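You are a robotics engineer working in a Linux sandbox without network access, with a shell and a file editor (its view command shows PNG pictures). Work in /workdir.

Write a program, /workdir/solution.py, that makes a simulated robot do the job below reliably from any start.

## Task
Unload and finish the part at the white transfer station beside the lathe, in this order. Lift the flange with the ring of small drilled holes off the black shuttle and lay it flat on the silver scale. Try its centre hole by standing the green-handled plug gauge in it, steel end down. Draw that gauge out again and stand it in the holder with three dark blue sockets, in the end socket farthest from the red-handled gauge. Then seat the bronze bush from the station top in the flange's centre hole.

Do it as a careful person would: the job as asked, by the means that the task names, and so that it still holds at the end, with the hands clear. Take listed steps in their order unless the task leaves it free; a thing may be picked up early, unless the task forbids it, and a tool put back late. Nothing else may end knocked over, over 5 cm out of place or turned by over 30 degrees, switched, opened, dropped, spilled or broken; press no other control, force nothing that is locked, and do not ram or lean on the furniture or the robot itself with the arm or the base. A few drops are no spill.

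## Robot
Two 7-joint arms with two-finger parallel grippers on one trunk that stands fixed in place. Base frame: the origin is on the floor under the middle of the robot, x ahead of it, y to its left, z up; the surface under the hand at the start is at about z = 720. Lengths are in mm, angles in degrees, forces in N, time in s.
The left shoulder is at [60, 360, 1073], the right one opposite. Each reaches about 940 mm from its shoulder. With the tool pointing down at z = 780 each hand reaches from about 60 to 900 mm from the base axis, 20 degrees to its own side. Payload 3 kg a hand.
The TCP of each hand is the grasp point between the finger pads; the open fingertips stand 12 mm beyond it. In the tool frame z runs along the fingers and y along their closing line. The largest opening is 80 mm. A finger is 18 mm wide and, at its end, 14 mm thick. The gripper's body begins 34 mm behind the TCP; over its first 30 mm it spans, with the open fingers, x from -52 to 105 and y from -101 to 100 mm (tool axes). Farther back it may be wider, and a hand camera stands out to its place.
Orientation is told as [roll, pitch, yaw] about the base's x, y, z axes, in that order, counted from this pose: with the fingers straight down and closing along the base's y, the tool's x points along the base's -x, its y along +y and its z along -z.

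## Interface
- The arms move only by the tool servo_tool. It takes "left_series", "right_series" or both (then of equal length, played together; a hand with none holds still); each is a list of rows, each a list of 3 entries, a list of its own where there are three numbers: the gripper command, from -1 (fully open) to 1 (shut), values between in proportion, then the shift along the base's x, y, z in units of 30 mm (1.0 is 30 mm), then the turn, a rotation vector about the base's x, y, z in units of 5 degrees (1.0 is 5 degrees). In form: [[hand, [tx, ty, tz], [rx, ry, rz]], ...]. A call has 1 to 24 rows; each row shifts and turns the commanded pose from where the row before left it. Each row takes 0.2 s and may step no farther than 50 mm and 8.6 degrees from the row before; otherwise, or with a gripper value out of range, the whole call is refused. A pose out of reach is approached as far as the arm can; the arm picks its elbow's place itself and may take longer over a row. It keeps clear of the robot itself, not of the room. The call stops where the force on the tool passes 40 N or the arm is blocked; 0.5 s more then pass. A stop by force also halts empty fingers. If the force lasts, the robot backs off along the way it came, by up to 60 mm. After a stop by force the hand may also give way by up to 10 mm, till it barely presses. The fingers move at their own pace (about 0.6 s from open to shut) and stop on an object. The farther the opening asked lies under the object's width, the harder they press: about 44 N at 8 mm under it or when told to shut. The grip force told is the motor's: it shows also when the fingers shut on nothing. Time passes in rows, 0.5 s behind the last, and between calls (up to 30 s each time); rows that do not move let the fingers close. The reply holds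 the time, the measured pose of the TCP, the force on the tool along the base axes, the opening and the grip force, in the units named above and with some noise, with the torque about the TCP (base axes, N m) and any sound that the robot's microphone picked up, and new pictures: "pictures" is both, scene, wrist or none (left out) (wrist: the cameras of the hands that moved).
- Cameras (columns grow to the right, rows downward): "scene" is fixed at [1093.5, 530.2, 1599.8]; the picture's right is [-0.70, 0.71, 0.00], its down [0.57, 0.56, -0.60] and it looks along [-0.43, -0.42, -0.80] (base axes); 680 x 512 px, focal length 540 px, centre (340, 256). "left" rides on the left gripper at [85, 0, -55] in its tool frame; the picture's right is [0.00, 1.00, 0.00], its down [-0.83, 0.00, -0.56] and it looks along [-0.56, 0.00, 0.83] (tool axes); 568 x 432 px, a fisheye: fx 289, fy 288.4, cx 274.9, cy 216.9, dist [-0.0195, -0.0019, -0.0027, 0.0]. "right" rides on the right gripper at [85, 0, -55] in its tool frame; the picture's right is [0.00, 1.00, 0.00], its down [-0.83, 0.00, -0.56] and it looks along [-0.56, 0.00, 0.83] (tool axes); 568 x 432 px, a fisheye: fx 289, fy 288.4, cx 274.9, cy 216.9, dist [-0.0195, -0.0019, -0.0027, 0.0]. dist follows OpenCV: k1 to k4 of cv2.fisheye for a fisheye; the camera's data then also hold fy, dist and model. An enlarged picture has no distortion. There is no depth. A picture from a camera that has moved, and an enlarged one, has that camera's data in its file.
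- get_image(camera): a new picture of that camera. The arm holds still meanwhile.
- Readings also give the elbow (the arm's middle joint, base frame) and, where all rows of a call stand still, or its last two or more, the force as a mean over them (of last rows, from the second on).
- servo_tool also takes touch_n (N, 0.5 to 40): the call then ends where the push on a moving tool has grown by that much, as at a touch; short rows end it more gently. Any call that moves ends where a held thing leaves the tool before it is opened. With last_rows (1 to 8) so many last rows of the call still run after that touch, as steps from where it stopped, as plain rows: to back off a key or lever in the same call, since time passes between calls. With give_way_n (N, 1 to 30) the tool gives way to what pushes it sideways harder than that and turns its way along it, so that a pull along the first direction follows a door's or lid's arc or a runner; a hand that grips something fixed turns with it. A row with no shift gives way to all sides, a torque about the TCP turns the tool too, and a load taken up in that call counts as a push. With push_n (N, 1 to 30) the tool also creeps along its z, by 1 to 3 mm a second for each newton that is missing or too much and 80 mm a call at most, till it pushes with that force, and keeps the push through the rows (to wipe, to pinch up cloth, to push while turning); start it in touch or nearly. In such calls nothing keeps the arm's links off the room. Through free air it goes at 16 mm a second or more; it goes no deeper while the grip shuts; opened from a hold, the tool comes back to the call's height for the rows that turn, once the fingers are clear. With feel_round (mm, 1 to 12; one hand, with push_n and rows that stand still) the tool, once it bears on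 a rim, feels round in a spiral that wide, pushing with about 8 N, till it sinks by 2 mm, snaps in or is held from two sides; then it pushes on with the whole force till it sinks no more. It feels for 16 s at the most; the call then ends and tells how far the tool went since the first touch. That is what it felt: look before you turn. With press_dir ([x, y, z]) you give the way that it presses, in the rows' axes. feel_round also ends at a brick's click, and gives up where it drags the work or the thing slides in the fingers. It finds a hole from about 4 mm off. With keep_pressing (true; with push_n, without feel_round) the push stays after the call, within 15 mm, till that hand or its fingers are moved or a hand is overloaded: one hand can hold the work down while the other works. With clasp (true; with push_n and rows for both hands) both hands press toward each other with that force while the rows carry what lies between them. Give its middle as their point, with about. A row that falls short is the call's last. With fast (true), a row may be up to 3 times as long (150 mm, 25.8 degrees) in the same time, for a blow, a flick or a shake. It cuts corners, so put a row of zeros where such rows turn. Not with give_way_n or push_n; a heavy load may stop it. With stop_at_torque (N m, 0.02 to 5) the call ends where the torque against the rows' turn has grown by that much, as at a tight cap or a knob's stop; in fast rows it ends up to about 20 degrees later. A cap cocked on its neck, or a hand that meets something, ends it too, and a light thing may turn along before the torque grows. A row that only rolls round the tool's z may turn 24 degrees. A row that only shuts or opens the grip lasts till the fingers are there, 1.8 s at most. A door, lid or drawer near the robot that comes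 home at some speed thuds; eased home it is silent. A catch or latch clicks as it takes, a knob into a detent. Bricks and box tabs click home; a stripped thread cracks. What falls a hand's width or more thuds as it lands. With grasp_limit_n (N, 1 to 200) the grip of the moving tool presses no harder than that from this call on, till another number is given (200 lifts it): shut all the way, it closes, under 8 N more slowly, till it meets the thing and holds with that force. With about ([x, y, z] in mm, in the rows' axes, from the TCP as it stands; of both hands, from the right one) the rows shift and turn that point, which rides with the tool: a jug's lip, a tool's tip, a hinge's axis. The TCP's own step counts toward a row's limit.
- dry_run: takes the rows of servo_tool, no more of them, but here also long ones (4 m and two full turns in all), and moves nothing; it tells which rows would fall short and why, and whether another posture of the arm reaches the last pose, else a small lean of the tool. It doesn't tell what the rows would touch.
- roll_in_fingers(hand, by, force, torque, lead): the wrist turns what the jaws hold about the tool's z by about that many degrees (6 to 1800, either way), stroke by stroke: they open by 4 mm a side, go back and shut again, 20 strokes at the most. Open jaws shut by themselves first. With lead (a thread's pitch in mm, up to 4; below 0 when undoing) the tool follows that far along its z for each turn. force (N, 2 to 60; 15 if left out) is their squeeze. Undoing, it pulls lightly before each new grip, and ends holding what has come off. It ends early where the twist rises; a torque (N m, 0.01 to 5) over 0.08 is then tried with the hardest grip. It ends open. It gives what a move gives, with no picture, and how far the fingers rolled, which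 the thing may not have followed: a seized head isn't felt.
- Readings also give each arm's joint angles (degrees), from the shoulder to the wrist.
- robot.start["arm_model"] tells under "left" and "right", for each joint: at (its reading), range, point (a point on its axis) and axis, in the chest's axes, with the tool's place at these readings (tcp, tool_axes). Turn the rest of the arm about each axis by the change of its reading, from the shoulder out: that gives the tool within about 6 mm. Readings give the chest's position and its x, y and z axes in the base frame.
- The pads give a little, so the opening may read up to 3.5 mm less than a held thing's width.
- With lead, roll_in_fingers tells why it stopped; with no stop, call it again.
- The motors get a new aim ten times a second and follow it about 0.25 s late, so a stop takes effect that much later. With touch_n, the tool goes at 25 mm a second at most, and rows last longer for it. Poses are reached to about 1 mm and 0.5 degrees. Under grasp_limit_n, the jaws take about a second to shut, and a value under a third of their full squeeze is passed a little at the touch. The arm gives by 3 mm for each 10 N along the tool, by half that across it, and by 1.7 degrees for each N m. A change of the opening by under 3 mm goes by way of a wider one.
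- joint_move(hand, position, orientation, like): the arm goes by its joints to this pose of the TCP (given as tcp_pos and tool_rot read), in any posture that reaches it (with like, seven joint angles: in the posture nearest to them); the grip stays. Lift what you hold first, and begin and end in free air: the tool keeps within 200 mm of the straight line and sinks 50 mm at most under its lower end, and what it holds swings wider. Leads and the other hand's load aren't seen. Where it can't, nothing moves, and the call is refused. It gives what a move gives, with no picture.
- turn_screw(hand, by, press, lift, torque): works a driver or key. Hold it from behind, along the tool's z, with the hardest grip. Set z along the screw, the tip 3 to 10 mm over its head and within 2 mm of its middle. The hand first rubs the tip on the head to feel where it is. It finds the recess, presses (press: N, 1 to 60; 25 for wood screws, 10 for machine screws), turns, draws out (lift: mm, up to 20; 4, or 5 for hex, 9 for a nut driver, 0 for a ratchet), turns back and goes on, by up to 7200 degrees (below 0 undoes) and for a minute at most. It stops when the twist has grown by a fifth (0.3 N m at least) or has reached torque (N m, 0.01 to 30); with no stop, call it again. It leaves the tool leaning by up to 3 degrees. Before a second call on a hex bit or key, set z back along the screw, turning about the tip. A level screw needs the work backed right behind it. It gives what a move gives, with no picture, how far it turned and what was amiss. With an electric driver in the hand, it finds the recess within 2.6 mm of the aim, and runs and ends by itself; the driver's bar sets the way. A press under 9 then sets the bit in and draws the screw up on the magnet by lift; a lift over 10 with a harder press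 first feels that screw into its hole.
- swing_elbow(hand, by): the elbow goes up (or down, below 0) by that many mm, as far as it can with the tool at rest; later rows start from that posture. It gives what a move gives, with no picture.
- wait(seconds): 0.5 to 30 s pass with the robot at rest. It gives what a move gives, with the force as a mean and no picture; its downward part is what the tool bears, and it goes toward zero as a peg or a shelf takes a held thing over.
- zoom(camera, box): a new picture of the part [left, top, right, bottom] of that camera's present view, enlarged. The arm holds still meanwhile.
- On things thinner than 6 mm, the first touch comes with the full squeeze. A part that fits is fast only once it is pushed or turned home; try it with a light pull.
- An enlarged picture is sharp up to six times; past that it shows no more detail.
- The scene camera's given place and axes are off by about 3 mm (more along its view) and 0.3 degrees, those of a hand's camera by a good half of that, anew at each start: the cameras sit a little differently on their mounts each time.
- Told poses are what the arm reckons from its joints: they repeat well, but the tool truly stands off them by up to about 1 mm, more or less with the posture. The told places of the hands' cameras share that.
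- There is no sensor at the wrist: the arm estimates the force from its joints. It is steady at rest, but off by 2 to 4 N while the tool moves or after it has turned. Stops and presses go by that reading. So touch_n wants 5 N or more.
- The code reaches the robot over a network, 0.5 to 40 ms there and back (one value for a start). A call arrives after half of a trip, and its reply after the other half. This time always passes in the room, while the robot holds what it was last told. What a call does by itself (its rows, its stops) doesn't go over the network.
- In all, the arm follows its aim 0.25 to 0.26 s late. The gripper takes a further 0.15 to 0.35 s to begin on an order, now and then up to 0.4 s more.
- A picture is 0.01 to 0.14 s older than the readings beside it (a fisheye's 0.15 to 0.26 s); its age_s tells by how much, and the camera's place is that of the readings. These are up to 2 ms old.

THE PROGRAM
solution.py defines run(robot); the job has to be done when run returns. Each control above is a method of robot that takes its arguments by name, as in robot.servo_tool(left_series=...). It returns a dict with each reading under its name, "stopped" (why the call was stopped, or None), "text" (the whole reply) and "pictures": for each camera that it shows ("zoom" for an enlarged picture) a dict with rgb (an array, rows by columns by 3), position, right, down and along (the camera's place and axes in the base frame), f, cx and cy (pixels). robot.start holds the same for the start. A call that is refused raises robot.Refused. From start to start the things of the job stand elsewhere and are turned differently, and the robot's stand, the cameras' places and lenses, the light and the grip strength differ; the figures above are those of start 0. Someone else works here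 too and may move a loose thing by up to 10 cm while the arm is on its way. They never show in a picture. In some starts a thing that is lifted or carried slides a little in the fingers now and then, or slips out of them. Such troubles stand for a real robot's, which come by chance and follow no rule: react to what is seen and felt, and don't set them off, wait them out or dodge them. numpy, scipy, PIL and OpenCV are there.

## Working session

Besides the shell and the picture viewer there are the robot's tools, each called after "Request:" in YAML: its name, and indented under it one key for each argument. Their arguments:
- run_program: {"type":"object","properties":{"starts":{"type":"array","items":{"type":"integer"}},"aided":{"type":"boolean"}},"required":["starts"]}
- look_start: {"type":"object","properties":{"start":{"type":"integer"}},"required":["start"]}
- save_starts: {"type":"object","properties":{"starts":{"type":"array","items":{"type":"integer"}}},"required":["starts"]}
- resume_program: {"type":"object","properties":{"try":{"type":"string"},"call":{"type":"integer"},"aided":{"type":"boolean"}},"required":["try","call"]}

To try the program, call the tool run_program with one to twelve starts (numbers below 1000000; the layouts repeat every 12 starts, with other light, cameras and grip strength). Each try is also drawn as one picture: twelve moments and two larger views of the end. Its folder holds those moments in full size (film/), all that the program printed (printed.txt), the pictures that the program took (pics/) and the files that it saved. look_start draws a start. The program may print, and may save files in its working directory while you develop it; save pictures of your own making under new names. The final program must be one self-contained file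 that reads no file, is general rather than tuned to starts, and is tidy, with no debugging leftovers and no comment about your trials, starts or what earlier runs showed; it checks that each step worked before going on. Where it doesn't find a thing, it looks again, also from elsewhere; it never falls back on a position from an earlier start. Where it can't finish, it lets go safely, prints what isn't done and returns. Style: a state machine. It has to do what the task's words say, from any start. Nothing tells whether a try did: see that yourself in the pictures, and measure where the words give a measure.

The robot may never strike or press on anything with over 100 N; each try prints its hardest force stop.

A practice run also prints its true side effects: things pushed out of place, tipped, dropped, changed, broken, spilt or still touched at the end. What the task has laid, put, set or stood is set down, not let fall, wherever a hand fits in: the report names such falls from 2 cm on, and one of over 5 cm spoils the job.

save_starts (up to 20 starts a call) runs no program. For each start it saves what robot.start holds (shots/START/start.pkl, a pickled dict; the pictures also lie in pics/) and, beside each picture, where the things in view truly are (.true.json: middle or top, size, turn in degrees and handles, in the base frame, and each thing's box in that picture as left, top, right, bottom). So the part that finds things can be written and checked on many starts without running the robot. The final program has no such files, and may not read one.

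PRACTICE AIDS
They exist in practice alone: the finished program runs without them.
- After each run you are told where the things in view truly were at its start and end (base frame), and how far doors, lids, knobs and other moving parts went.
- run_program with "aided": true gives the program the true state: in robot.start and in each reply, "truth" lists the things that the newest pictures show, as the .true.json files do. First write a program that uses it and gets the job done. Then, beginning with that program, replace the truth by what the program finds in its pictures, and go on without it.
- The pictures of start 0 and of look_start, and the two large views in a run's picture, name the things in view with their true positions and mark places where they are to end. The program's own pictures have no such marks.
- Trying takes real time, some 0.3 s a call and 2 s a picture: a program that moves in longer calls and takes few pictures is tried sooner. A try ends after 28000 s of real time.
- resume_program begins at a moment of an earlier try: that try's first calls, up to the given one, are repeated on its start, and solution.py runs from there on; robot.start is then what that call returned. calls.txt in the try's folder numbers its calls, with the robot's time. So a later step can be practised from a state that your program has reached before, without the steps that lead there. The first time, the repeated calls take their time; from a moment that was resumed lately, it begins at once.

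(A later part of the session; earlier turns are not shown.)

```bash
cd /workdir/dev; cat src/80_job.py
```

```text
# ---------------------------------------------------------------- the job

SETBACKS_ALLOWED = 14
SAG_ROOM = 12.0
# Slips of a held thing: how far it has swung about the fingers' closing line, slid aside and sagged.
SLIGHT_SLIPS = combinations(range(-6, 7, 3), [0], (-1.2, 0, 1.2))
SMALL_SLIPS = np.vstack([combinations(range(-24, 25, 8), [0], range(-7, 29, 7)),
                         combinations((-10, 0, 10), (-12, -6, 6, 12), (-5, 0, 5))])
LARGE_SLIPS = combinations(range(-96, 97, 12), (-8, 0, 8), range(-10, 21, 10))
# A finger or a plug that has missed the bore is tried at these shifts along the camera's view.
RETRY_SHIFTS = (0.0, 0.8, -0.8, 0.0, 1.6, -1.6)
LOOKOUT_HEIGHT = STATION_TOP + 255.0
LOOKOUTS = np.array([[-400, -120, 0], [-400, 80, 0], [-100, 40, 0], [-60, -240, 0], [-400, -330, 0]])


def slipped(place, tool, slips):
    across = tool[:3, 1]
    return [turned_about(origin_of(tool), turn(swing * across)) @ frame(aside * np.cross(across, UP) - sag * UP) @ place
            for swing, aside, sag in slips]


class Cell:
    """The robot at the station: it looks, and moves its arms clear of what it has seen."""

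    def __init__(self, robot):
        self.robot = robot
        self.arms = [Arm(robot, name) for name in ("left", "right")]
        self.eyes = {arm: Camera(robot, arm.name, arm) for arm in self.arms}
        self.scene = Camera(robot, "scene")
        self.bench = Bench()
        self.held = self.hold = None

    def other(self, arm):
        return self.arms[arm is self.arms[0]]

    def nearer_arm(self, point):
        return min(self.arms, key=lambda arm: apart(arm.shoulder, point))

    def held_place(self):
        return self.arm.tool @ np.linalg.inv(self.hold)

    @property
    def cradling(self):
        return self.held == BUSH and grip_shift(BUSH, self.hold) > 0 and slant(-axis_of(self.hold)) < 40

    def check_grip(self):
        if self.held:
            least, most = HANDLING[self.held].widths
            if not least < self.arm.width < most:
                thing, self.held = self.held, None
                self.bench.forget(thing, middle_of(thing, self.held_place()))
                raise Setback(f"the {thing} is not in the fingers")

    # Moving.

    def planner(self, arm):
        other = self.other(arm)
        load = load_of(self.held, self.hold) if self.held and arm is self.arm else NO_LOAD
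        if self.held == GAUGE:
            load = np.vstack([load, load + [0, 0, SAG_ROOM, 0]])
        solids = self.bench.obstacles(self.held) + other.solids(other.pose)
        return Planner(arm, solids, max(arm.width, arm.opening), load)

    def went(self, stop):
        """Check that a move has run to its end, and that what was held still is."""
        self.check_grip()
        if stop:
            raise Setback(f"the arm did not get through ({stop})")

    def travel(self, arm, goal, short=0.0):
        """Go to a pose by a free way, slowly where there is little room; maybe stop short of it."""
        planner = self.planner(arm)
        if self.cradling and arm is self.arm:
            corners = planner.level_route(arm.aim, goal, TABLE.within(self.bench.station))
        else:
            corners = planner.route(arm.aim, goal)
        if corners is None:
            raise Setback(f"the {arm.name} arm finds no free way")
        poses = np.vstack([planner.paced(a, b) for a, b in zip(corners, corners[1:])])
        poses = poses[:np.argmax(apart(poses, goal) < short) + 1] if short else poses
        # An elbow that stands over the shoulder soon strays aside, and the arm would twist itself up.
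        stride = 6 if apart(arm.posture(poses).elbow, arm.shoulder).min() < 120 else MOST_ROWS
        for part in np.array_split([*poses, poses[-1]], len(poses) // stride + 1):
            self.went(arm.play(part))
            arm.raise_elbow()
        if np.abs(arm.pose - arm.aim).max() > 3:
            arm.aim = arm.pose

    def withdraw(self, enough=ROUTE_ROOM):
        """Go straight up till the hand and what it holds have enough room, or as far as that helps."""
        poses = shifted(self.arm.aim, np.outer(np.arange(0, 70, 5), UP))
        best = self.planner(self.arm).room(poses).clip(max=enough).argmax()
        if best:
            self.went(self.arm.slide(poses[best], pace=4))

    def park(self, arm):
        pose = np.r_[arm.shoulder + 520 * heading(20.0 * arm.side) + 10 * UP, 0, 0, 0]
        if np.abs(arm.aim - pose).max() > 10:
            self.travel(arm, pose)

    def engage(self, arm):
        """Make this the working arm, with the other out of its way."""
        self.park(self.other(arm))
        self.arm = arm

    # Looking.

    def take(self, camera):
        blockers = [solid for arm in self.arms for solid in
                    (placed(hand_solids(arm.width), arm.tool) if arm is camera.arm else arm.solids(arm.pose))]
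        return camera.take(blockers)

    def behind_load(self, view):
        if not self.held:
            return view
        view = copy.copy(view)
        view.blockers = view.blockers + placed(MODELS[self.held].solids, self.held_place())
        return view

    def glance(self, camera=None):
        """Take a view, with the working hand's camera if no other is named, and learn from it."""
        view = self.take(camera or self.eyes[self.arm])
        if self.held and not camera:
            self.measure_hold(view)
        self.bench.review(self.behind_load(view), [name for name in MODELS if name != self.held])
        return view

    def close_up(self, view, name, places):
        if name == FLANGE:
            return view
        return self.eyes[self.arm].enlarge(view, np.vstack([outline_points(name, place) for place in places]))

    def measure_hold(self, view):
        """See how the thing sits in the fingers: it may have slid, or swung about their closing line."""
        self.went(self.arm.play([self.arm.aim]))
        bench, name, place, tool = self.bench, self.held, self.held_place(), self.arm.tool
        views = [self.close_up(view, name, [place])]
        fit = unless_outdone(bench.track(views, name, place, 4, SETTLED),
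                             bench.track(views, name, place, 8, LOOSE), 0.12 if name == FLANGE else 0.05)
        for enough, slips in (SURE_SCORE, SMALL_SLIPS), (SURE_SCORE - 0.1, LARGE_SLIPS):
            if fit.score > enough:
                break
            guesses = slipped(place, tool, slips)
            views = [self.close_up(view, name, guesses)]
            rough = best_fit(bench.measure(views, name, guess, 5, PINCHED) for guess in guesses
                             if bench.exposure(view, name, guess) > 0.3)
            fit = unless_outdone(fit, bench.track(views, name, rough.frame, 4, LOOSE), 0.1)
        if name != FLANGE and KEEP_SCORE < fit.score < 0.9:
            # The outline may have caught on a neighbouring edge.
            guesses = slipped(fit.frame, tool, SLIGHT_SLIPS)
            fit = unless_outdone(fit, best_fit(bench.measure(views, name, guess, 1, LOOSE) for guess in guesses), 0.03)
        if fit.score > FIND_SCORE:
            self.hold = np.linalg.inv(untwisted(fit.frame, place)) @ tool

    def inspect(self, name, view):
        """Measure a thing that is close to the working hand."""
        place = self.bench.places[name]
        detail = self.close_up(view, name, [place])
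        fit = self.bench.examine(self.behind_load(detail), name, place)
        if fit.score < KEEP_SCORE:
            self.bench.missing.add(name)
            raise Setback(f"the {name} is not where it was seen")
        self.bench.note(name, fit.frame, detail.grain(origin_of(place)))
        return self.bench.places[name]

    def look_over(self, point, yaw=None):
        """Look down on a point from above all that stands on the station."""
        yaw = self.arm.aim[5] if yaw is None else yaw
        backs, yaws = combinations([0, 70, 140, 210], yaw + np.arange(-270, 271, 15)).T
        spots = np.r_[point[:2], LOOKOUT_HEIGHT] - backs[:, None] * heading(yaws)
        poses = np.c_[spots, 0 * yaws, 0 * yaws, yaws]
        costs = 3 * tightness(self.planner(self.arm).room(poses)) + 0.4 * backs + 0.3 * np.abs(yaws - yaw)
        if costs.min() < np.inf:
            self.travel(self.arm, poses[costs.argmin()])
        return self.glance()

    def search(self, names):
        """Look for those of the things that are missing: where they were, then all over the station."""
        def lost():
            return [name for name in names if name in self.bench.missing and name != self.held]

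        if lost():
            self.glance(self.scene)
        points = [self.bench.last_seen[name] for name in lost() if name in self.bench.last_seen]
        points += list(carry_points(self.bench.station, LOOKOUTS))
        for point in points:
            if lost():
                self.engage(self.arm if self.held else self.nearer_arm(point))
                self.look_over(point)
            if lost():
                self.glance(self.scene)
        if lost() and not self.held:
            self.park(self.arm)
            view = self.glance(self.scene)
            for point in points:
                self.bench.review(self.scene.enlarge(view, point + ring(230, 50)[:, :3]), lost())
        if lost():
            raise Setback(f"not found: {', '.join(lost())}")


class Job(Cell):
    """The state machine.  Each state is a method that returns the next state."""

    def __init__(self, robot):
        super().__init__(robot)
        self.steps = list(STEPS)
        self.setbacks = Counter()
        self.failed_poses = []
        self.misses = 0
        self.surveyed = self.centred = False
        self.way = self.rest = None

    def run(self):
        state = self.survey
        while state:
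            try:
                state = state()
            except (Setback, self.robot.Refused) as setback:
                print(f"Setback while going to {self.step.words}: {setback}.")
                state = self.retry(self.recover)

    def retry(self, state):
        self.setbacks[self.step] += 1
        return state if self.setbacks[self.step] <= SETBACKS_ALLOWED else self.give_up

    @property
    def step(self):
        return self.steps[0] if self.steps else STEPS[-1]

    @property
    def options(self):
        return Options(self.bench, self.step, [self.arm, self.other(self.arm)], self.failed_poses)

    @property
    def depth(self):
        return self.step.depth if self.way.support else 0.0

    @property
    def retry_shift(self):
        return RETRY_SHIFTS[self.misses % len(RETRY_SHIFTS)]

    def find_things(self):
        self.search([self.step.thing, self.step.support] + [RED_GAUGE] * (self.step is STOW_GAUGE))

    def in_hand(self):
        return [Way(0.0, self.arm, self.arm.aim, self.hold)]

    def best_way(self):
        self.find_things()
        if self.held:
            return self.options.best_way(self.in_hand(), DEAD_END)
        return self.options.way_from(self.bench.places[self.step.thing])

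    def choose_way(self):
        way = self.best_way()
        if way.cost == np.inf:
            self.bench.missing.update([self.step.thing, self.step.support])
            raise Setback(f"no hand can take the {self.step.thing} there")
        self.way = way
        self.engage(way.arm)

    def is_done(self, step):
        place = self.bench.places[step.thing]
        miss = origin_of(np.linalg.inv(seat_of(step, self.bench.places)) @ place)
        on_seat = scale_margin(miss) > -14 if step is LAY_FLANGE else np.hypot(*miss[:2]) < 7
        return on_seat and abs(miss[2]) < 5 and slant(axis_of(place)) < (5 if step is LAY_FLANGE else 10)

    def sight_home(self, rise=0.0):
        """Look at what is held and at its resting place; give the pose that brings them together."""
        view = self.glance()
        if self.depth:
            self.inspect(self.way.support, view)
            self.rest = frame(origin_of(seat_of(self.step, self.bench.places)), self.rest[:3, :3])
        home = self.arm.poses(self.rest @ self.hold)
        planner = self.options.planner(self.arm, self.hold, self.way.support)
        if planner.length(home, self.way.put) > 20 or planner.room(raised(home, rise)[None])[0] < 1:
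            raise Setback(f"the {self.held} has slid, or its resting place has moved")
        return home

    def check_straddle(self, gap):
        """The open fingers barely span the flange: one may land beside the bore, or tip the flange by its rim."""
        place = self.bench.places[FLANGE]
        if gap < 3:
            fit = self.bench.track([self.take(self.eyes[self.arm])], FLANGE, place, 8, LOOSE)
            if fit.score > KEEP_SCORE and slant(axis_of(np.linalg.inv(place) @ fit.frame)) < 6:
                self.misses = 0
                return
        side = np.sign(origin_of(self.way.hold)[1])
        inner_tip = origin_of(self.way.hold @ frame([0, -side * FULL_OPENING / 2, FINGERTIP - gap]))
        beside_bore = abs(inner_tip[2] - BORE_MOUTH) < 3.5
        self.arm.trim += side * (-0.8 if beside_bore else 0.8)
        self.misses += 1
        raise Setback("a finger landed on the flange")

    # The states.

    def survey(self):
        """Find the station and the things on it."""
        views = [self.take(camera) for camera in (self.scene, *self.eyes.values())]
        for arm, yaw in itertools.product(self.arms, (-20, 15, -55)):
            if self.bench.find_station(views):
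                break
            self.engage(arm)
            self.travel(arm, np.r_[arm.shoulder + 520 * heading(yaw * arm.side) + 30 * UP, 0, 0, yaw * arm.side])
            views = [self.take(camera) for camera in (self.scene, self.eyes[arm])]
        if self.bench.station is None:
            print("The station was not found.")
            return self.give_up
        middle = carry_points(self.bench.station, np.array([[-260.0, -100.0, 0.0]]))[0]
        self.engage(self.nearer_arm(middle))
        overview = self.look_over(middle, bearing(self.bench.station[:3, 0]) - 90 * self.arm.side)
        fit = self.bench.fit_station([overview, *views[1:]], self.bench.station, STANDING, 48, 24)
        if fit.score > KEEP_SCORE:
            self.bench.station = fit.frame
        self.scene.correct(self.bench.station, self.bench.fit_station(views[:1], self.bench.station, SHIFTED, 24, 24))
        for view in views[::-1]:
            self.bench.review(view, [name for name in MODELS if name in self.bench.missing])
        self.surveyed = True
        return self.locate

    def locate(self):
        """See where the step's things are now, and choose a hand and a hold."""
        way = self.best_way()
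        point = self.bench.last_seen[self.step.thing]
        if way.cost == np.inf or self.setbacks[self.step]:
            self.engage(way.arm or self.nearer_arm(point))
            self.look_over(point, self.arm.aim[5] + 60 * (self.setbacks[self.step] % 3 - 1))
        elif apart(way.arm.pose, way.pick) > 60:
            self.engage(way.arm)
            self.look_over(point, way.pick[5])
        if self.step.support == FLANGE and not self.is_done(LAY_FLANGE):
            self.steps.insert(0, LAY_FLANGE)
            return self.retry(self.verify)
        if self.step.thing != FLANGE and self.is_done(self.step):
            return self.verify
        self.choose_way()
        return self.approach

    def approach(self):
        """Bring the open fingers over the thing, and measure it from there."""
        thing, arm, way = self.step.thing, self.arm, self.way
        expected = self.bench.places[thing]
        arm.opening = HANDLING[thing].opening
        self.travel(arm, raised(way.pick, HOVER))
        seen = untwisted(self.inspect(thing, self.glance()), expected)
        if self.is_done(self.step) and thing != FLANGE:
            return self.verify
        pose = arm.poses(seen @ np.linalg.inv(expected) @ frame_of(way.pick))
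        if has_fallen(thing, expected):
            pose[3:5] = way.pick[3:5]
        planner = self.options.planner(arm)
        if (planner.length(pose, way.pick) > 25 or axis_of(seen) @ axis_of(expected) < 0.95
                or planner.room(planner.line(arm.aim, pose)).min() < 0):
            raise Setback(f"the {thing} or something near it is not where it was seen")
        self.way = way._replace(pick=pose)
        return self.grip

    def grip(self):
        """Lower the fingers round the thing and shut them."""
        thing, arm, pose = self.step.thing, self.arm, self.way.pick
        place = self.bench.places[thing]
        way_in = 25 * UP
        if thing == FLANGE:
            way_in = -30 * axis_of(frame_of(pose))
            pose = shifted(pose, frame_of(pose)[:3, :2] @ [self.retry_shift, arm.trim])
        self.failed_poses.append(pose)
        self.went(arm.slide(shifted(pose, 1.5 * way_in)))
        self.went(arm.settle(shifted(pose, way_in)))
        arrived = arm.feel(pose, within=4)
        if thing == FLANGE:
            self.check_straddle(np.linalg.norm(arm.pose[:3] - pose[:3]))
        if not arrived:
            raise Setback(f"the fingers met something before they were round the {thing}")
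        arm.set_fingers(0.0, HANDLING[thing].squeeze)
        self.held, self.hold = thing, self.way.hold
        self.check_grip()
        self.failed_poses.pop()
        hanging = thing == GAUGE and slant(axis_of(self.held_place())) < 5
        return self.swing_up if hanging and has_fallen(thing, place) else self.lift

    def swing_up(self):
        """Raise the handle of a fallen gauge in a light grip, so that it swings upright on its plug."""
        arm, place = self.arm, self.bench.places[GAUGE]
        hinge = unit(np.cross(axis_of(place), UP))
        pivot = origin_of(place) - PLUG_RADIUS * np.cross(hinge, axis_of(place))
        spoke = arm.pose[:3] - 4 * UP - pivot
        arc = turn(np.outer(np.linspace(0, slant(axis_of(place)), 36), hinge)) @ spoke - spoke
        paths = [shifted(arm.aim, arc * [share, share, 1.03]) for share in (0.9, 0.5, 0.0)]
        planner = self.options.planner(arm)
        arm.set_fingers(0.0, LIGHT_GRIP)
        self.went(arm.play(max(paths, key=lambda path: min(planner.room(path[4:]).min(), 10))))
        arm.set_fingers(0.0)
        return self.lift

    def lift(self):
        """Lift the thing clear, and see how it is held."""
        self.went(self.arm.slide(raised(self.arm.aim, LOW_LIFT if self.held == BUSH else LIFT), pace=4))
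        self.bench.forget(self.held, self.arm.pose[:3])
        self.glance()
        return self.carry

    def carry(self):
        """Bring the thing over its resting place, with a look ahead on the way."""
        for short in (150.0, 0.0):
            self.choose_way()
            self.withdraw(LEAST_ROOM)
            self.travel(self.arm, raised(self.way.put, self.depth + LOW_LIFT if self.held == BUSH else LIFT), short)
            if short:
                self.glance(self.scene)
                self.glance()
        self.rest = frame_of(self.way.put) @ np.linalg.inv(self.hold)
        return self.shift_grip if self.depth and grip_shift(self.held, self.hold) else self.align

    def shift_grip(self):
        """Stand the bush beside the bore, and take it by the collar, which leaves its sleeve free."""
        arm, rise = self.arm, grip_shift(BUSH, self.hold)
        self.sight_home(rise)
        ledge = self.rest @ LEDGE
        pose = arm.poses(ledge @ self.hold)
        self.went(arm.settle(raised(pose, 8)))
        stands = arm.feel(raised(pose, -3), within=7)
        self.went(None if stands else "the bush met something")
        arm.set_fingers(2 * COLLAR_RADIUS + 8)
        self.held = None
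        self.bench.note(BUSH, ledge)
        self.went(arm.slide(raised(pose, grip_shift(BUSH, self.hold)), pace=4))
        arm.set_fingers(0.0)
        self.held, self.hold = BUSH, np.linalg.inv(ledge) @ arm.tool
        self.way = self.way._replace(put=raised(self.way.put, rise))
        self.went(arm.slide(raised(arm.aim, 6), pace=3))
        return self.align

    def align(self):
        """Line the thing up just over its resting place, by sight."""
        arm, way = self.arm, self.way
        for _ in range(4):
            goal = raised(self.sight_home(), self.depth + 6)
            miss = np.linalg.norm(goal[:3] - arm.pose[:3])
            self.went(arm.settle(goal))
            if miss < 2.5 or not self.depth:
                break
        return self.check_scale if way.support == SCALE else self.enter if way.side else self.lower

    def check_scale(self):
        """Make sure that the scale is still under the flange; else go back to where it can be seen."""
        place = self.bench.places[SCALE]
        views = [self.behind_load(self.take(camera)) for camera in (self.eyes[self.arm], self.scene)]
        fit = self.bench.track(views, SCALE, place)
        there = fit.score > FIND_SCORE and apart(origin_of(fit.frame), origin_of(place)) < 8
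        if not there and self.setbacks[self.step] < 4:
            self.bench.missing.add(SCALE)
            self.went(self.arm.slide(raised(self.way.put, LIFT)))
            self.travel(self.arm, self.way.pick)
            raise Setback("the scale is not where it was seen")
        return self.lower

    def enter(self):
        """Dip the edge of the tilted thing into the bore, and right it against the bore's wall."""
        arm = self.arm
        mouth = self.rest @ frame([self.retry_shift, 0, self.depth])
        stages = np.vstack([np.linspace(a, b, 9) for a, b in zip(ENTRY_PATH, ENTRY_PATH[1:])])
        poses = [arm.poses(mouth @ entry(self.way.side, *stage) @ self.hold) for stage in stages]
        arm.set_fingers(0.0, FULL_GRIP)
        self.went(arm.settle(poses[0]))
        self.went(arm.play(poses))
        if arm.pose[2] > arm.aim[2] + 2.2:
            self.misses += 1
            raise Setback(f"the {self.held} stands on the edge of the bore")
        self.misses = 0
        return self.lower

    def lower(self):
        """Lower the thing until it bears on its support, or is well inside it."""
        arm = self.arm
        home = arm.poses(self.rest @ self.hold)
        margin = max(self.depth - 9, 6)
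        # With the bush, the fingertips meet the flange before it is home.
        arm.feel(raised(arm.aim, home[2] - 8 - arm.aim[2]), within=8 + (margin if self.held == BUSH else 6),
                 forces=(10, 14, 19))
        self.check_grip()
        if arm.pose[2] > home[2] + margin:
            self.failed_poses.append(self.way.put)
            raise Setback(f"the {self.held} does not go down")
        if self.way.side:
            dragged = frame((origin_of(self.held_place()) - origin_of(self.rest)) * [1, 1, 0])
            self.rest = dragged @ self.rest
            self.bench.note(FLANGE, dragged @ self.bench.places[FLANGE])
        return self.release

    def release(self):
        """Let go, and draw the fingers clear."""
        arm, thing = self.arm, self.held
        if self.depth:
            self.went(arm.slide(raised(arm.aim, 1.5)))
        arm.set_fingers(HANDLING[thing].opening)
        self.held = None
        self.bench.note(thing, self.rest if slant(axis_of(self.rest)) > 40 else frame(origin_of(self.rest)))
        if thing == BUSH and self.way.support:
            return self.press_home
        self.went(arm.slide(raised(arm.aim, HOVER), pace=5))
        if self.way.support:
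            return self.verify
        self.glance()
        return self.retry(self.locate)

    def press_home(self):
        """Push the bush down with the fingertips until its collar bears."""
        arm = self.arm
        self.went(arm.slide(raised(arm.aim, 20), pace=5))
        arm.set_fingers(12.0)
        tip = carry_points(arm.tool, FINGERTIP * UP[None])[0]
        self.went(arm.slide(shifted(arm.aim, (origin_of(self.rest) - tip) * [1, 1, 0])))
        arm.feel(raised(arm.aim, origin_of(self.rest)[2] + BUSH_TOP - 6 - tip[2]), within=8, forces=(14, 20))
        self.went(arm.slide(raised(arm.aim, HOVER - 10)))
        arm.set_fingers(FULL_OPENING)
        return self.verify

    def verify(self):
        """Check that the thing rests by itself where it should."""
        step = self.step
        self.robot.wait(seconds=1.5)
        if step is LAY_FLANGE:
            self.bench.missing.add(SCALE)
            self.inspect(FLANGE, self.look_over(self.bench.last_seen[FLANGE]))
        else:
            view = self.glance()
            self.inspect(step.thing, view)
            self.inspect(step.support, view)
        self.find_things()
        if not self.is_done(step):
            raise Setback(f"the {step.thing} does not rest where it should")
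        if step is LAY_FLANGE and not self.centred and self.can_centre():
            self.centred = True
            return self.locate
        print(f"Done: {step.words}.")
        del self.steps[:1]
        return self.locate if self.steps else self.finish

    def can_centre(self):
        """Whether a new hold would bring the flange clearly nearer to the middle of the scale."""
        way = self.options.direct(self.options.picks(self.bench.places[FLANGE]))
        if way.cost == np.inf:
            return False
        scale, flange = (origin_of(self.bench.places[name]) for name in (SCALE, FLANGE))
        return apart(origin_of(frame_of(way.put) @ np.linalg.inv(way.hold)), scale) < apart(flange, scale) - 20

    def recover(self):
        """Get clear, and take the step up again."""
        if not self.held:
            self.arm.set_fingers(max(self.arm.opening, HANDLING[self.step.thing].opening))
        self.withdraw()
        return self.carry if self.held else self.locate if self.surveyed else self.survey

    def finish(self):
        """Get clear, and see that all is still as it was left."""
        self.look_over(self.bench.last_seen[FLANGE])
        self.park(self.arm)
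        self.glance(self.scene)
        self.steps = [step for step in (STOW_GAUGE, SEAT_BUSH) if not self.is_done(step)]
        if self.steps:
            raise Setback(f"the {self.step.thing} seems to have been moved")
        print("The job is done.")

    def give_up(self):
        """Set down what is held, get clear, and tell what is left."""
        arm, troubles = self.arm, (Setback, self.robot.Refused)
        if self.held:
            with contextlib.suppress(*troubles):
                self.withdraw()
                way = self.options.stopover(self.in_hand(), 0.0)
                if way.cost < np.inf:
                    self.travel(arm, raised(way.put, HOVER))
            with contextlib.suppress(*troubles):
                arm.feel(raised(arm.aim, STATION_TOP - arm.aim[2]), within=0)
        with contextlib.suppress(*troubles):
            self.held = None
            arm.set_fingers(max(arm.opening, HANDLING[self.step.thing].opening))
            arm.slide(raised(arm.aim, HOVER), pace=5)
            self.park(arm)
        print("Not done: " + "; ".join(step.words for step in self.steps) + ".")


def run(robot):
    Job(robot).run()
```

```bash
cd /workdir/dev; cat src/70_handling.py
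```

```text
# ---------------------------------------------------------------- how things are taken and put

# A step takes a thing to a support, where it sinks by that depth.
Step = namedtuple("Step", "thing support depth words")
LAY_FLANGE, TRY_BORE, STOW_GAUGE, SEAT_BUSH = STEPS = (
    Step(FLANGE, SCALE, 0.0, "lay the flange on the scale"),
    Step(GAUGE, FLANGE, BORE_MOUTH, "stand the green gauge in the flange's centre hole"),
    Step(GAUGE, HOLDER, SOCKET_TOP - SOCKET_FLOOR, "stand the green gauge in the holder"),
    Step(BUSH, FLANGE, COLLAR_SEAT, "seat the bush in the flange"),
)

# A hold is the tool's frame in the thing's frame; the fingers close along the thing's y.
Handling = namedtuple("Handling", [
    "opening",      # of the fingers, to take the thing
    "squeeze",      # of the fingers, to carry it
    "widths",       # between which the fingers read when they hold it
    "load",         # the thing as spheres
    "holds",        # the usual holds, with their costs
    "makeshifts",   # holds for where there is no room for those
    "heights",      # between which a hold is still good for the job
    "pitches",      # likewise
    "leans",        # at which the thing may be let go at a stopover
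    "grips",        # for when it has fallen
    "rises",        # of the tool over the gripped point
    "regrips",      # tool poses, of which one must be free where it is laid down along x
])

# A grip is at a height along a fallen thing, with the fingers up to so far askew.
# A makeshift grip only serves to bring the thing into the open.
Grip = namedtuple("Grip", "height skew makeshift")


def pitched_holds(height, costs):
    return [(frame_of([0, 0, height, 0, pitch, 0]), cost) for pitch, cost in costs.items()]


def wreath(radius, z, count, size):
    return np.c_[ring(radius, z, count=count)[:, :3], np.full(count, size)]


HANDLING = {
    # One finger goes into the centre hole and the other over the rim.
    # Where the flange leans out of reach, the hand leans less than it does.
    FLANGE: Handling(
        opening=FULL_OPENING, squeeze=FULL_GRIP, widths=(70.0, 79.0),
        load=np.vstack([wreath(83, 29, 24, 8), wreath(55, 34, 8, 14), wreath(22, 11, 8, 11)]),
        holds=[(frame_of([0, side * 51.7, 21, 0, 0, 0]), 0) for side in (-1, 1)],
        makeshifts=[(frame_of([0, side * 51.3, 24.5, -side * 7, pitch, 0]), abs(pitch))
                    for side in (-1, 1) for pitch in (0, -10, 10)],
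        heights=(0, 50), pitches=(-45, 45), leans=(0,), grips=[], rises=(), regrips=[]),
    GAUGE: Handling(
        opening=44.0, squeeze=FULL_GRIP, widths=(11.0, 33.0),
        load=np.vstack([balls(16, [0], [0], [14, 26]), balls(10, [0], [0], range(46, 107, 15))]),
        holds=pitched_holds(92, {20: 0, 10: 3, 28: 3, 0: 8, 36: 10, 50: 25, -20: 25}),
        makeshifts=pitched_holds(108, {20: 0, 0: 5, 40: 10, -28: 20, 55: 25}),
        heights=(70, 112), pitches=(-30, 58), leans=(0, 94),
        grips=[Grip(101, 30, False), Grip(85, 30, False), Grip(105, 45, True), Grip(78, 45, True),
               Grip(52, 30, True), Grip(17, 15, True)],
        rises=(4.5, 7.5, 12), regrips=[[93, 0, 17, 0, 0, 0], [93, 0, 17, 0, 0, 180]]),
    # The bush is cradled: with the hand upright, its collar rests on the pads even if they lose their grip.
    # A hard squeeze would shoot it out.  If it is upside down, it is first laid on its side.
    BUSH: Handling(
        opening=52.0, squeeze=GENTLE_GRIP, widths=(22.0, 46.0), load=balls(16, [0], [0], [14]),
        holds=pitched_holds(17, {0: 0, 10: 8, 20: 10, -12: 12, -20: 16, 28: 22}),
        makeshifts=pitched_holds(30, {10: 0, 20: 0, -12: 5, -23: 8, 35: 10, 48: 20, -35: 20}),
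        heights=(13, 38), pitches=(-24, 38), leans=(0, 11, 22, 31, 85, 100, 113, 180),
        grips=[Grip(26, 15, False), Grip(14, 90, True)],
        rises=(0, 3.5, 7.5), regrips=[[26, 0, 23, 0, 36, 0], [26, 0, 23, 0, -25, 180]]),
}
HOVER, LIFT, LOW_LIFT = 45.0, 55.0, 16.0
SECOND_STOPOVER, DEAD_END = 60.0, 400.0     # what a stopover costs if it only leads to another, or nowhere
SPINS = spin(np.arange(0.0, 360.0, 10.0))
# The way into the bore: how far a plug's low edge is beyond the wall and under the mouth, and its tilt.
ENTRY_PATH = [(-5, -3, 17), (-5, 3.5, 17), (2.5, 4.5, 17), (4, 6, 11), (5.5, 6, 0), (4.7, 6, 0)]
# Where the bush stands, counted from its seat, while the fingers shift up to this height of it.
LEDGE, COLLAR_HOLD = frame([27, 0, COLLAR_SEAT]), 28.0

# A way tells which arm takes the thing in which pose, how it then holds it, and in which pose it
# puts it on which support (None for a stopover on the station top), tilting it to which side.
Way = namedtuple("Way", "cost arm pick hold put support side", defaults=[np.inf] + [None] * 6)


def cheapest(ways):
    return min(ways, key=lambda way: way.cost, default=Way())


def alike(tools, pose):
    """Whether the fingers would stand much as they do in a pose."""
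    other = frame_of(pose)
    return ((np.linalg.norm(origin_of(tools) - origin_of(other), axis=-1) < 12)
            & (np.abs(tools[:, :3, 1] @ other[:3, 1]) > 0.9))


def tightness(room):
    return np.where(room < LEAST_ROOM, np.inf, (30.0 - room).clip(0) ** 2 / 20)


def has_fallen(name, place):
    return name != FLANGE and slant(axis_of(place)) > 12


def on_end(axis):
    return abs(axis[2]) > 0.94


def suited(grip, axis):
    """A bush that stands on either end is gripped near its top, from any side."""
    return grip._replace(height=BUSH_TOP / 2 + 8 * axis[2], skew=90) if on_end(axis) else grip


def tools_at(point, rises, asides, aheads, rolls, pitches, yaws):
    points = point + np.outer(rises, UP) + asides[:, None] * heading(yaws + 90) + aheads[:, None] * heading(yaws)
    return frame_of(np.c_[points, rolls, pitches, yaws])


def grip_shift(name, hold):
    """How far the fingers must shift up a thing before it can go into the bore."""
    height = origin_of(hold)[2]
    return COLLAR_HOLD - height if name == BUSH and height < COLLAR_HOLD - 3 else 0.0


def load_of(name, hold):
    load = HANDLING[name].load
    return np.c_[carry_points(np.linalg.inv(hold), load[:, :3]), load[:, 3]]


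def leaned(name, angle):
    """The frame of a thing that touches the ground leaning about its y."""
    place = frame(np.zeros(3), turn([0, angle, 0]))
    return frame(-UP * carry_points(place, MODELS[name].hull)[:, 2].min()) @ place if angle else place


def off_ground(tool):
    """A tool's frame over the ground, raised a little if the fingers would reach into it."""
    fingers = finger_balls(FULL_OPENING / 2)
    lowest = np.min(carry_points(tool, fingers[:, :3])[:, 2] - fingers[:, 3])
    return frame(UP * np.clip(2 - lowest, 0, 12)) @ tool


def lined_up(axis, point, height, tool):
    """The hold on a thing; unless it stands on end, it turns about the gripped point to line up with the fingers."""
    across = tool[:3, 1]
    if on_end(axis):
        across = unit(across - (across @ axis) * axis)
    elif abs(axis @ across) > 0.71:
        axis, across = across * np.sign(axis @ across), unit(np.cross(UP, across))
    else:
        axis = unit(axis - (axis @ across) * across)
    return np.linalg.inv(frame(point - height * axis, np.c_[np.cross(across, axis), across, axis])) @ tool


def entry(side, ahead, depth, tilt):
    """A plug's frame, counted from the bore's mouth, as it leans over its low edge to one side along y."""
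    return (frame([0, side * ahead, -depth])
            @ turned_about([0, side * PLUG_RADIUS, 0], turn([-side * tilt, 0, 0])))


def scale_margin(points):
    """How far a hub at these points of the scale's frame is from the edge, and from a tare key at either end."""
    edge_gap = np.min(SCALE_HALF - np.abs(points[..., :2]), axis=-1)
    key_gap = np.minimum(apart(points, TARE_KEY), apart(-points, TARE_KEY)) - 25
    return np.minimum(edge_gap, key_gap) - HUB_RADIUS


def seat_of(step, places):
    """Where the step's thing belongs."""
    if step.support == SCALE:
        return places[SCALE] @ frame(UP * SCALE_TOP)
    if step.support == FLANGE:
        return places[FLANGE] @ frame(UP * (BORE_MOUTH - step.depth))
    ends = sockets(places[HOLDER])[::2]
    return ends[apart(origin_of(ends), origin_of(places[RED_GAUGE])).argmax()]


class Options:
    """The ways to take a step's thing and to put it down, as things stand.

    The first arm is preferred, and poses near those that have failed are not.
    """

    def __init__(self, bench, step, arms, failed):
        self.bench, self.step, self.arms, self.failed = bench, step, arms, failed
        self.thing, self.handling = step.thing, HANDLING[step.thing]

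    def planner(self, arm, hold=None, support=None):
        beneath = {None: (), HOLDER: (HOLDER,)}.get(support, (FLANGE, SCALE))
        load = NO_LOAD if hold is None else load_of(self.thing, hold)
        return Planner(arm, self.bench.obstacles(self.thing, *beneath), self.handling.opening, load, down=True)

    def best_pose(self, planner, frames, costs, holds, yaw, limit=np.inf):
        """Choose one of a thing's frames, with room for all the holds; give the first hold's pose there."""
        tools = frames @ holds[0]
        poses = planner.build.poses(tools)
        costs = (costs + 0.02 * np.abs(poses[:, 5] - yaw) + 25 * np.abs(tools[:, 2, 1])
                 + sum(30 * alike(tools, pose) for pose in self.failed)
                 + np.where(slant(-axis_of(tools)) > 70, np.inf, 0))
        bound = costs + tightness(planner.build.posture(poses).slack)
        order = np.argsort(bound)[:np.sum(bound < limit)]
        for first in range(0, len(order), 500):
            batch = order[first:first + 500]
            live = batch[planner.room(poses[batch]) >= LEAST_ROOM]
            if len(live):
                break
        else:
            return None, np.inf
        poses = poses[live]
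        passes = [raised(poses, height) for height in (0.0, LIFT / 2, LIFT)]
        passes += [planner.build.poses(frames[live] @ hold) for hold in holds[1:]]
        room = np.min([planner.room(each) for each in passes], axis=0)
        roofed = np.min([planner.room(raised(poses, height)) for height in (90, 130)], axis=0) < 0
        totals = costs[live] + tightness(room) + 6 * roofed
        return poses[totals.argmin()], totals.min()

    def upright_picks(self, arm, place, holds):
        for hold, cost in holds:
            pose, cost = self.best_pose(self.planner(arm), place @ SPINS, cost, [hold], arm.aim[5])
            if cost < np.inf:
                yield Way(cost, arm, pose, hold)

    def free_picks(self, arm, place, grip):
        """Picks from any side, for a thing that has fallen or is hemmed in."""
        axis = axis_of(place)
        grip = suited(grip, axis)
        point = origin_of(place) + grip.height * axis
        swings = self.thing == GAUGE and not grip.makeshift
        loose = [(0, -5, 5), (0, -6, 6), (0, -12, 12, -24, 24)] if grip.makeshift else [[0]] * 3
        rises, asides, aheads, rolls, skews, flips = combinations(
            self.handling.rises, *loose, range(-grip.skew, grip.skew + 1, 15), (0, 180)).T
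        costs = rises ** 2 / 4 + np.abs(asides) + 2 * np.abs(aheads) + (not on_end(axis)) * wrap(skews, 90) ** 2 / 30
        costs[swings & (rises > 10)] = np.inf
        planner = self.planner(arm)
        for pitch in (0, 15, -15, 30, -27, 43, -42):
            tools = tools_at(point, rises, asides, aheads, rolls, pitch + 0 * rolls, bearing(axis) + flips + skews)
            pose, cost = self.best_pose(planner, tools, costs + 0.3 * abs(pitch), [np.eye(4)], arm.aim[5])
            if cost < (np.inf if grip.makeshift else 60):
                yield Way(cost, arm, pose, lined_up(UP if swings else axis, point, grip.height, frame_of(pose)))

    def narrow_picks(self, arm, place, grip):
        """The roomiest pick that a random search finds, for where there is hardly room for any."""
        axis = axis_of(place)
        grip = suited(grip, axis)
        point = origin_of(place) + grip.height * axis
        planner, random = self.planner(arm), np.random.default_rng(0)
        for yaw in bearing(axis), bearing(-axis):
            middle = np.array([np.mean(self.handling.rises), 0, 0, 0, 0, yaw])
            spread = np.array([4, 6, 6, 26, 46, grip.skew])
            trials = random.uniform(-1, 1, (2000, 6))
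            for _ in range(6):
                tools = tools_at(point, *(middle + spread * trials).T)
                poses = arm.poses(tools)
                room = np.min([planner.room(raised(poses, height)) for height in np.linspace(0, LIFT, 4)], axis=0)
                order = np.argsort(sum(2 * alike(tools, pose) for pose in self.failed) - room)
                best = trials[order[:20]]
                trials = np.vstack([best, random.normal(best.repeat(20, axis=0), 3 / spread).clip(-1, 1)])
            if room[order[0]] > NARROW_ROOM:
                yield Way(100 - 10 * room[order[0]], arm, poses[order[0]],
                          lined_up(axis, point, grip.height, tools[order[0]]))

    def picks(self, place, makeshift=False):
        """The ways to take the thing."""
        holds = self.handling.makeshifts if makeshift else self.handling.holds
        picks, fallen = [], has_fallen(self.thing, place)
        for rank, arm in enumerate(self.arms):
            ways = [] if fallen else list(self.upright_picks(arm, place, holds))
            if fallen or (makeshift and self.thing == BUSH and not ways):
                ways = [way for grip in self.handling.grips if grip.makeshift == makeshift
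                        for way in self.free_picks(arm, place, grip)]
            picks += [way._replace(cost=way.cost + 4 * rank) for way in ways]
        return picks

    def to_support(self, way):
        step, hold = self.step, way.hold
        _, _, height, roll, pitch, _ = pose_of(hold)
        if (axis_of(hold)[2] > 0 or abs(roll) > (20 if self.thing == FLANGE else 10)
                or height != np.clip(height, *self.handling.heights)
                or pitch != np.clip(pitch, *self.handling.pitches)):
            return
        points = np.zeros((1, 3))
        if step.support == SCALE:
            points = lattice(range(-60, 61, 6), range(-84, 85, 6))
            points = points[scale_margin(points) > -10]
        frames = (seat_of(step, self.bench.places) @ frame(points)[:, None] @ SPINS).reshape(-1, 4, 4)
        costs = np.repeat(2 * apart(points, (0, 0)) - 3 * scale_margin(points).clip(max=0), len(SPINS))
        planner = self.planner(way.arm, hold, step.support)
        shift = grip_shift(self.thing, hold)
        for side in (-1, 1) if step.support == FLANGE else (0,):
            holds = [frame(UP * shift) @ hold]
            if side:
                holds.append(frame(UP * step.depth) @ entry(side, *ENTRY_PATH[2]) @ holds[0])
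            if shift:
                holds.append(LEDGE @ hold)
            pose, cost = self.best_pose(planner, frames, costs, holds, way.pick[5])
            if cost < np.inf:
                yield way._replace(cost=way.cost + cost, put=raised(pose, -shift), support=step.support, side=side)

    def direct(self, picks):
        return cheapest(way for pick in picks for way in self.to_support(pick))

    def open_spots(self, near):
        """Places on the open part of the station top, each turned every way, and their costs."""
        grid = lattice(range(-440, 101, 30), range(-335, -109, 25))
        points = carry_points(self.bench.station, grid)
        solids = self.bench.solids(self.thing) + self.bench.fixed([BASE_PLATE])
        room = np.min([grid[:, 1] - STATION_Y[0],
                       *(solid.distance(points + UP * height) for solid in solids for height in (5, 45))], axis=0)
        costs = 0.01 * apart(points, near) + 0.5 * (70 - room).clip(0)
        best = [k for k in np.argsort(costs) if room[k] > 28][:60]
        return frame(points[best])[:, None] @ SPINS, costs[best, None]

    def onward_costs(self, spots, lying):
        """What it would cost to take the thing up again from each spot, and to go on with it."""
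        def taking(arm, hold):
            poses = arm.poses(spots @ hold).reshape(-1, 6)
            return tightness(self.planner(arm).room(poses)).reshape(-1, len(SPINS))

        if lying:
            return np.min([taking(arm, frame_of(pose)) for arm in self.arms for pose in self.handling.regrips], axis=0)
        costs = np.full(spots.shape[:2], np.inf)
        for arm in self.arms:
            ways = (self.direct([Way(cost, arm, arm.aim, hold)]) for hold, cost in self.handling.holds)
            for way in itertools.islice((way for way in ways if way.cost < np.inf), 4):
                costs = np.minimum(costs, way.cost + taking(arm, way.hold).min(axis=1, keepdims=True))
        return costs.clip(max=costs.min() + SECOND_STOPOVER)

    def stopover(self, picks, dead_end):
        """The best way to a place on the station top; one from which there is no way on costs that much."""
        spots, spot_costs = self.open_spots(picks[0].pick)
        best, onward = Way(), {}
        for lean, pick, flip in itertools.product(self.handling.leans, picks, (0, 180)):
            lying, least = 45 < lean < 135, pick.cost + 3 * lean
            if least >= best.cost or not len(spots):
                continue
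            if lying not in onward:
                onward[lying] = (spot_costs + self.onward_costs(spots, lying).clip(max=dead_end)).ravel()
            hold = off_ground(leaned(self.thing, lean) @ spin(flip) @ pick.hold)
            pose, cost = self.best_pose(self.planner(pick.arm, pick.hold), spots.reshape(-1, 4, 4),
                                        least + onward[lying], [hold], pick.pick[5], best.cost)
            best = cheapest([best, pick._replace(cost=cost, put=pose, support=None, side=0)])
        return best

    def best_way(self, picks, dead_end=np.inf):
        """Straight to the support if that can be done, else to a place from which it can."""
        way = self.direct(picks)
        if way.cost == np.inf and picks:
            way = self.stopover(sorted(picks, key=lambda pick: pick.cost)[:20], dead_end)
        return way

    def way_from(self, place):
        """The best way with a usual hold, else with a makeshift one, else with the least of room."""
        way = self.best_way(self.picks(place))
        if way.cost == np.inf:
            way = self.best_way(self.picks(place, makeshift=True))
        if way.cost == np.inf and (self.thing == BUSH or has_fallen(self.thing, place)):
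            way = self.best_way([pick for arm in self.arms for grip in self.handling.grips if grip.makeshift
                                 for pick in self.narrow_picks(arm, place, grip)])
        return way
```

```bash
cd /workdir/dev; cat src/50_planning.py
```

```text
# ---------------------------------------------------------------- the arms' build, and planning

UPPER_ARM, FOREARM, FOREARM_DROOP, WRIST_OFFSET, WRIST_LENGTH = 326.6, 392.8, 12.1, 88.0, 207.0
FULL_OPENING, FINGERTIP = 80.0, 12.0
NARROW_ROOM, LEAST_ROOM, ROUTE_ROOM, AMPLE_ROOM = 1.0, 6.0, 18.0, 60.0

# The gripper body and its corners, the box and camera on it, and the last link;
# then that link's beak and cable, which are mirrored on the right arm.
HAND_BALLS = np.vstack([
    balls(22, [0], np.linspace(-82, 82, 9), [-54, -80]), balls(10, [-9, 9], [-93, 93], [-42]),
    balls(18, [-36], [-8, 8], [-48, -68]), balls(24, [90], [-4, 4], [-59]),
    balls(13, [65], [0], [-80]), balls(13, [47], [0], [-92]),
    balls(36, [0], [0], [-92]), balls(50, [0], [0], [-135, -170, -207, -240])])
LEFT_WRIST_BALLS = np.vstack([balls(34, [-12, 12], [60], [-128]), balls(16, [0], [-88, -62], [-112])])
# The forearm, from the wrist to the elbow: how far inward, how far back, and the radius.
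FOREARM_BALLS = np.array([[-5, 0, 56], [35, 0, 60], [72, 0, 64], [65, 70, 58], [45, 140, 58],
                          [10, 210, 60], [0, 300, 70], [0, FOREARM, 100]])
NO_LOAD = np.zeros((0, 4))

Posture = namedtuple("Posture", "wrist elbow hinge slack")


def finger_balls(opening):
    """The fingers: the corners of their tips, their pads and their roots."""
    parts = ((3, [-6.5, 6.5], 3, [9.3]), (3, [-6.5, 6.5], 11, [9.3]),
             (8, [-3, 3], 7, [4, -4]), (12, [0], 16, [-15, -27]))
    return np.vstack([balls(radius, xs, [side * (opening / 2 + y)], zs)
                      for radius, xs, y, zs in parts for side in (-1, 1)])


def hand_solids(opening):
    """What hides a hand camera's view: the gripper's body and its fingers."""
    return [box((-28, 28), (-105, 105), (-100, -34))] + [
        box((-10, 10), side * (opening / 2 + np.array(ys)), zs)
        for side in (-1, 1) for ys, zs in (((0.5, 16), (-8, FINGERTIP)), ((7, 30), (-35, -6)))]


class Build:
    """An arm's geometry, with the elbow over the line from the shoulder to the wrist."""

    def __init__(self, shoulder, side):
        self.shoulder, self.side = shoulder, side
        self.column = drum(95, (0, shoulder[2] + 70), *shoulder[:2])
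        self.balls = np.vstack([HAND_BALLS, LEFT_WRIST_BALLS * [1, side, 1, 1]])
        self.forearm = FOREARM_BALLS

    def easy_yaw(self, points):
        """The yaw that has the last joint in the middle of its range."""
        return bearing(points[..., :3] - self.shoulder) - 45.0 * self.side

    def poses(self, tools):
        """Poses for tool frames, each yaw counted the way round that the last joint can take."""
        poses = pose_of(tools)
        easy = self.easy_yaw(poses)
        poses[..., 5] = easy + wrap(poses[..., 5] - easy)
        return poses

    def posture(self, poses):
        """Where the joints are, and how far (mm or degrees) the arm is from a limit."""
        tools = frame_of(poses)
        axis = axis_of(tools)
        root = origin_of(tools) - WRIST_LENGTH * axis
        forearm = unit((root - self.shoulder) * [1, 1, 0]) - 0.5 * UP
        for _ in range(4):
            outward = unit(forearm - dot(forearm, axis)[..., None] * axis)
            wrist = root - WRIST_OFFSET * outward
            span = np.linalg.norm(wrist - self.shoulder, axis=-1, keepdims=True)
            ahead = (wrist - self.shoulder) / span
            above = unit(UP - ahead[..., 2:] * ahead)
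            rise = np.arccos(np.clip((FOREARM ** 2 + span ** 2 - UPPER_ARM ** 2) / (2 * FOREARM * span), -1, 1))
            droop = rise + np.radians(FOREARM_DROOP)
            forearm = ahead * np.cos(droop) - above * np.sin(droop)
        elbow = wrist - FOREARM * (ahead * np.cos(rise) - above * np.sin(rise))
        hinge = np.cross(outward, axis)
        bend = np.degrees(np.arccos(dot(forearm, axis).clip(-1, 1)))
        back = -tools[..., :3, 0]
        twist = np.degrees(np.arctan2(dot(back, hinge), dot(back, outward))) + 45.0 * self.side
        roughly = poses[..., 5] - self.easy_yaw(poses)
        twist = roughly + wrap(twist - roughly)
        slack = np.min([UPPER_ARM + FOREARM - span[..., 0], apart(wrist, self.shoulder) - 190.0,
                        bend - 10.0, 2 * (158.0 - np.abs(twist))], axis=0)
        return Posture(wrist, elbow, -self.side * hinge, slack)

    def solids(self, pose):
        """The arm in rough, as it stands in the way of the other arm or of the scene camera."""
        wrist, elbow, hinge, _ = self.posture(pose)
        hand = [box((-32, 32), (-105, 105), (-125, -34)), box((-52, 112), (-20, 20), (-100, -36)),
                box((-10, 10), (-68, 68), (-34, FINGERTIP)), drum(70, (-280, -100))]
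        return placed(hand, frame_of(pose)) + [
            rod(wrist - 15 * hinge, wrist + 80 * hinge, 60), rod(wrist + 30 * hinge, elbow, 80),
            rod(elbow, self.shoulder, 100), self.column]


class Planner:
    """Measures the room that an arm, with what it holds, has among solids, and finds it ways.

    A planner for taking or setting down lets the fingers and the load come right down on things.
    """

    def __init__(self, build, solids, opening, load=NO_LOAD, down=False):
        self.build = build
        self.solids = [*solids, build.column]
        parts = [build.balls, finger_balls(opening), load, build.forearm]
        self.balls = np.vstack(parts[:-1])
        self.radii = np.concatenate([part[:, -1] for part in parts])
        self.leeway = down * np.repeat([0, LEAST_ROOM - 0.5, LEAST_ROOM + 4, 0], [len(part) for part in parts])

    def room(self, poses):
        wrist, elbow, hinge, slack = self.build.posture(poses)
        room = np.minimum(slack, AMPLE_ROOM)
        live = np.flatnonzero(room > -AMPLE_ROOM / 4)
        back = unit(elbow - wrist)
        links = [wrist + aside * hinge + behind * back for aside, behind, _ in FOREARM_BALLS]
        centres = np.concatenate([carry_points(frame_of(poses)[live], self.balls[:, :3]),
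                                  np.stack(links, axis=1)[live]], axis=1)
        centres[..., 2] += self.leeway
        lows, highs = (centres - self.radii[:, None]).min(axis=1), (centres + self.radii[:, None]).max(axis=1)
        for solid in self.solids:
            middle, extent = origin_of(solid.frame), np.abs(solid.frame[:3, :3]) @ solid.half
            gap = np.maximum(lows - middle - extent, middle - extent - highs).max(axis=1)
            near = gap < room[live].clip(0)
            gaps = solid.distance(centres[near]) - self.radii
            gaps += 5 * (self.leeway > 0) * (gaps - LEAST_ROOM).clip(0)
            room[live[near]] = np.minimum(room[live[near]], gaps.min(axis=1))
        return room

    @staticmethod
    def length(a, b):
        return np.linalg.norm((b - a) * [1, 1, 1, 3, 3, 1.8], axis=-1)

    def line(self, a, b):
        return np.linspace(a, b, 2 + int(self.length(a, b) / 8))

    def paced(self, a, b):
        """A pose for each row from a to b: close together at the ends and where room is tight."""
        poses = self.line(a, b)
        from_ends = np.minimum(self.length(a, poses), self.length(b, poses))
        pace = np.clip(np.minimum(0.5 * self.room(poses), 8 + 0.5 * from_ends), 9, 30)
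        rows = np.maximum(self.length(poses[0], poses[1]) / pace[1:], np.abs(poses[1] - poses[0])[3:].sum() / 7.5)
        clock = np.r_[0, np.cumsum(rows + 1e-6)]
        shares = np.interp(np.linspace(0, clock[-1], int(clock[-1]) + 2), clock, np.linspace(0, 1, len(poses)))
        return a + np.r_[shares[1:], 1][:, None] * (b - a)

    def levelled(self, pose, table):
        """A pose with the hand upright and a straight way to it: near, low and over the table if that can be."""
        spans, bearings, rises, turns = combinations(
            (1, 20, 40, 60, 85, 115, 150), range(0, 360, 24), (0, 12, 25, 50, 90, 140), (0, -20, 20)).T
        points = pose[:3] + spans[:, None] * heading(bearings) + np.outer(rises, UP)
        poses = np.c_[points, 0 * turns, 0 * turns, pose[5] + turns]
        overhang = table.distance(points * [1, 1, 0] + UP * (STATION_TOP - 20))
        costs = spans + 2 * rises + np.abs(turns) + 2 * overhang + 2 * tightness(self.room(poses))
        wanted = min(self.room(pose[None])[0] - 2, LEAST_ROOM + 2)
        choices = poses[np.argsort(costs)[:min(300, np.isfinite(costs).sum())]]
        return next((choice for choice in choices if self.room(self.line(pose, choice)).min() >= wanted), pose)

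    def level_route(self, start, goal, table):
        """Corners of a free way, with the hand upright for as much of it as can be."""
        far = self.length(start, goal) > 60
        middle = far and self.route(self.levelled(start, table), self.levelled(goal, table))
        return [start, *middle, goal] if middle else self.route(start, goal)

    def route(self, start, goal):
        """Corners of a free way: straight, else over the top, else round by random trees."""
        ends = self.room(np.array([start, goal]))

        def free(*corners):
            poses = np.vstack([self.line(a, b) for a, b in zip(corners, corners[1:])])
            wanted = np.minimum(ends[0] - 2 + 0.08 * self.length(start, poses),
                                ends[1] - 2 + 0.08 * self.length(goal, poses))
            return np.all(self.room(poses) >= wanted.clip(max=ROUTE_ROOM))

        if free(start, goal):
            return [start, goal]
        for level in max(start[2], goal[2]) + np.arange(0, 260, 20):
            over_start, over_goal = raised(start, level - start[2]), raised(goal, level - goal[2])
            for bends in ([], [np.r_[over_goal[:3], start[3:]]], [np.r_[over_start[:3], goal[3:]]]):
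                corners = [start, over_start, *bends, over_goal, goal]
                if free(*corners):
                    return self.shortened(corners, free)
        corners = self.explore(start, goal, free)
        return corners and self.shortened(corners, free)

    def explore(self, start, goal, free):
        random = np.random.default_rng(0)
        trees = [[[start]], [[goal]]]
        upright = np.abs([start[3:5], goal[3:5]]).max() < 1
        for attempt in range(2000):
            tilt = 0 if upright and attempt < 1000 else 10
            aim = start + random.uniform(0, 1, 6) * (goal - start)
            aim = raised(aim, 60) + random.normal(0, [90, 90, 70, 0.6 * tilt, tilt, 30])
            reached = []
            for tree in trees if attempt % 2 else trees[::-1]:
                branch = tree[np.argmin(self.length(np.array([way[-1] for way in tree]), aim))]
                for pose in np.linspace(branch[-1], aim, 2 + int(self.length(branch[-1], aim) / 40))[1:]:
                    if not free(branch[-1], pose):
                        break
                    branch = branch + [pose]
                    tree.append(branch)
                aim = branch[-1]
                reached.append(branch)
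            if np.allclose(reached[0][-1], reached[1][-1]):
                corners = reached[0] + reached[1][::-1]
                return corners if attempt % 2 else corners[::-1]
        return None

    @staticmethod
    def shortened(corners, free):
        kept = [0]
        while kept[-1] < len(corners) - 1:
            here = kept[-1]
            kept.append(next(k for k in range(len(corners) - 1, here, -1)
                             if k == here + 1 or free(corners[here], corners[k])))
        return [corners[k] for k in kept]
```

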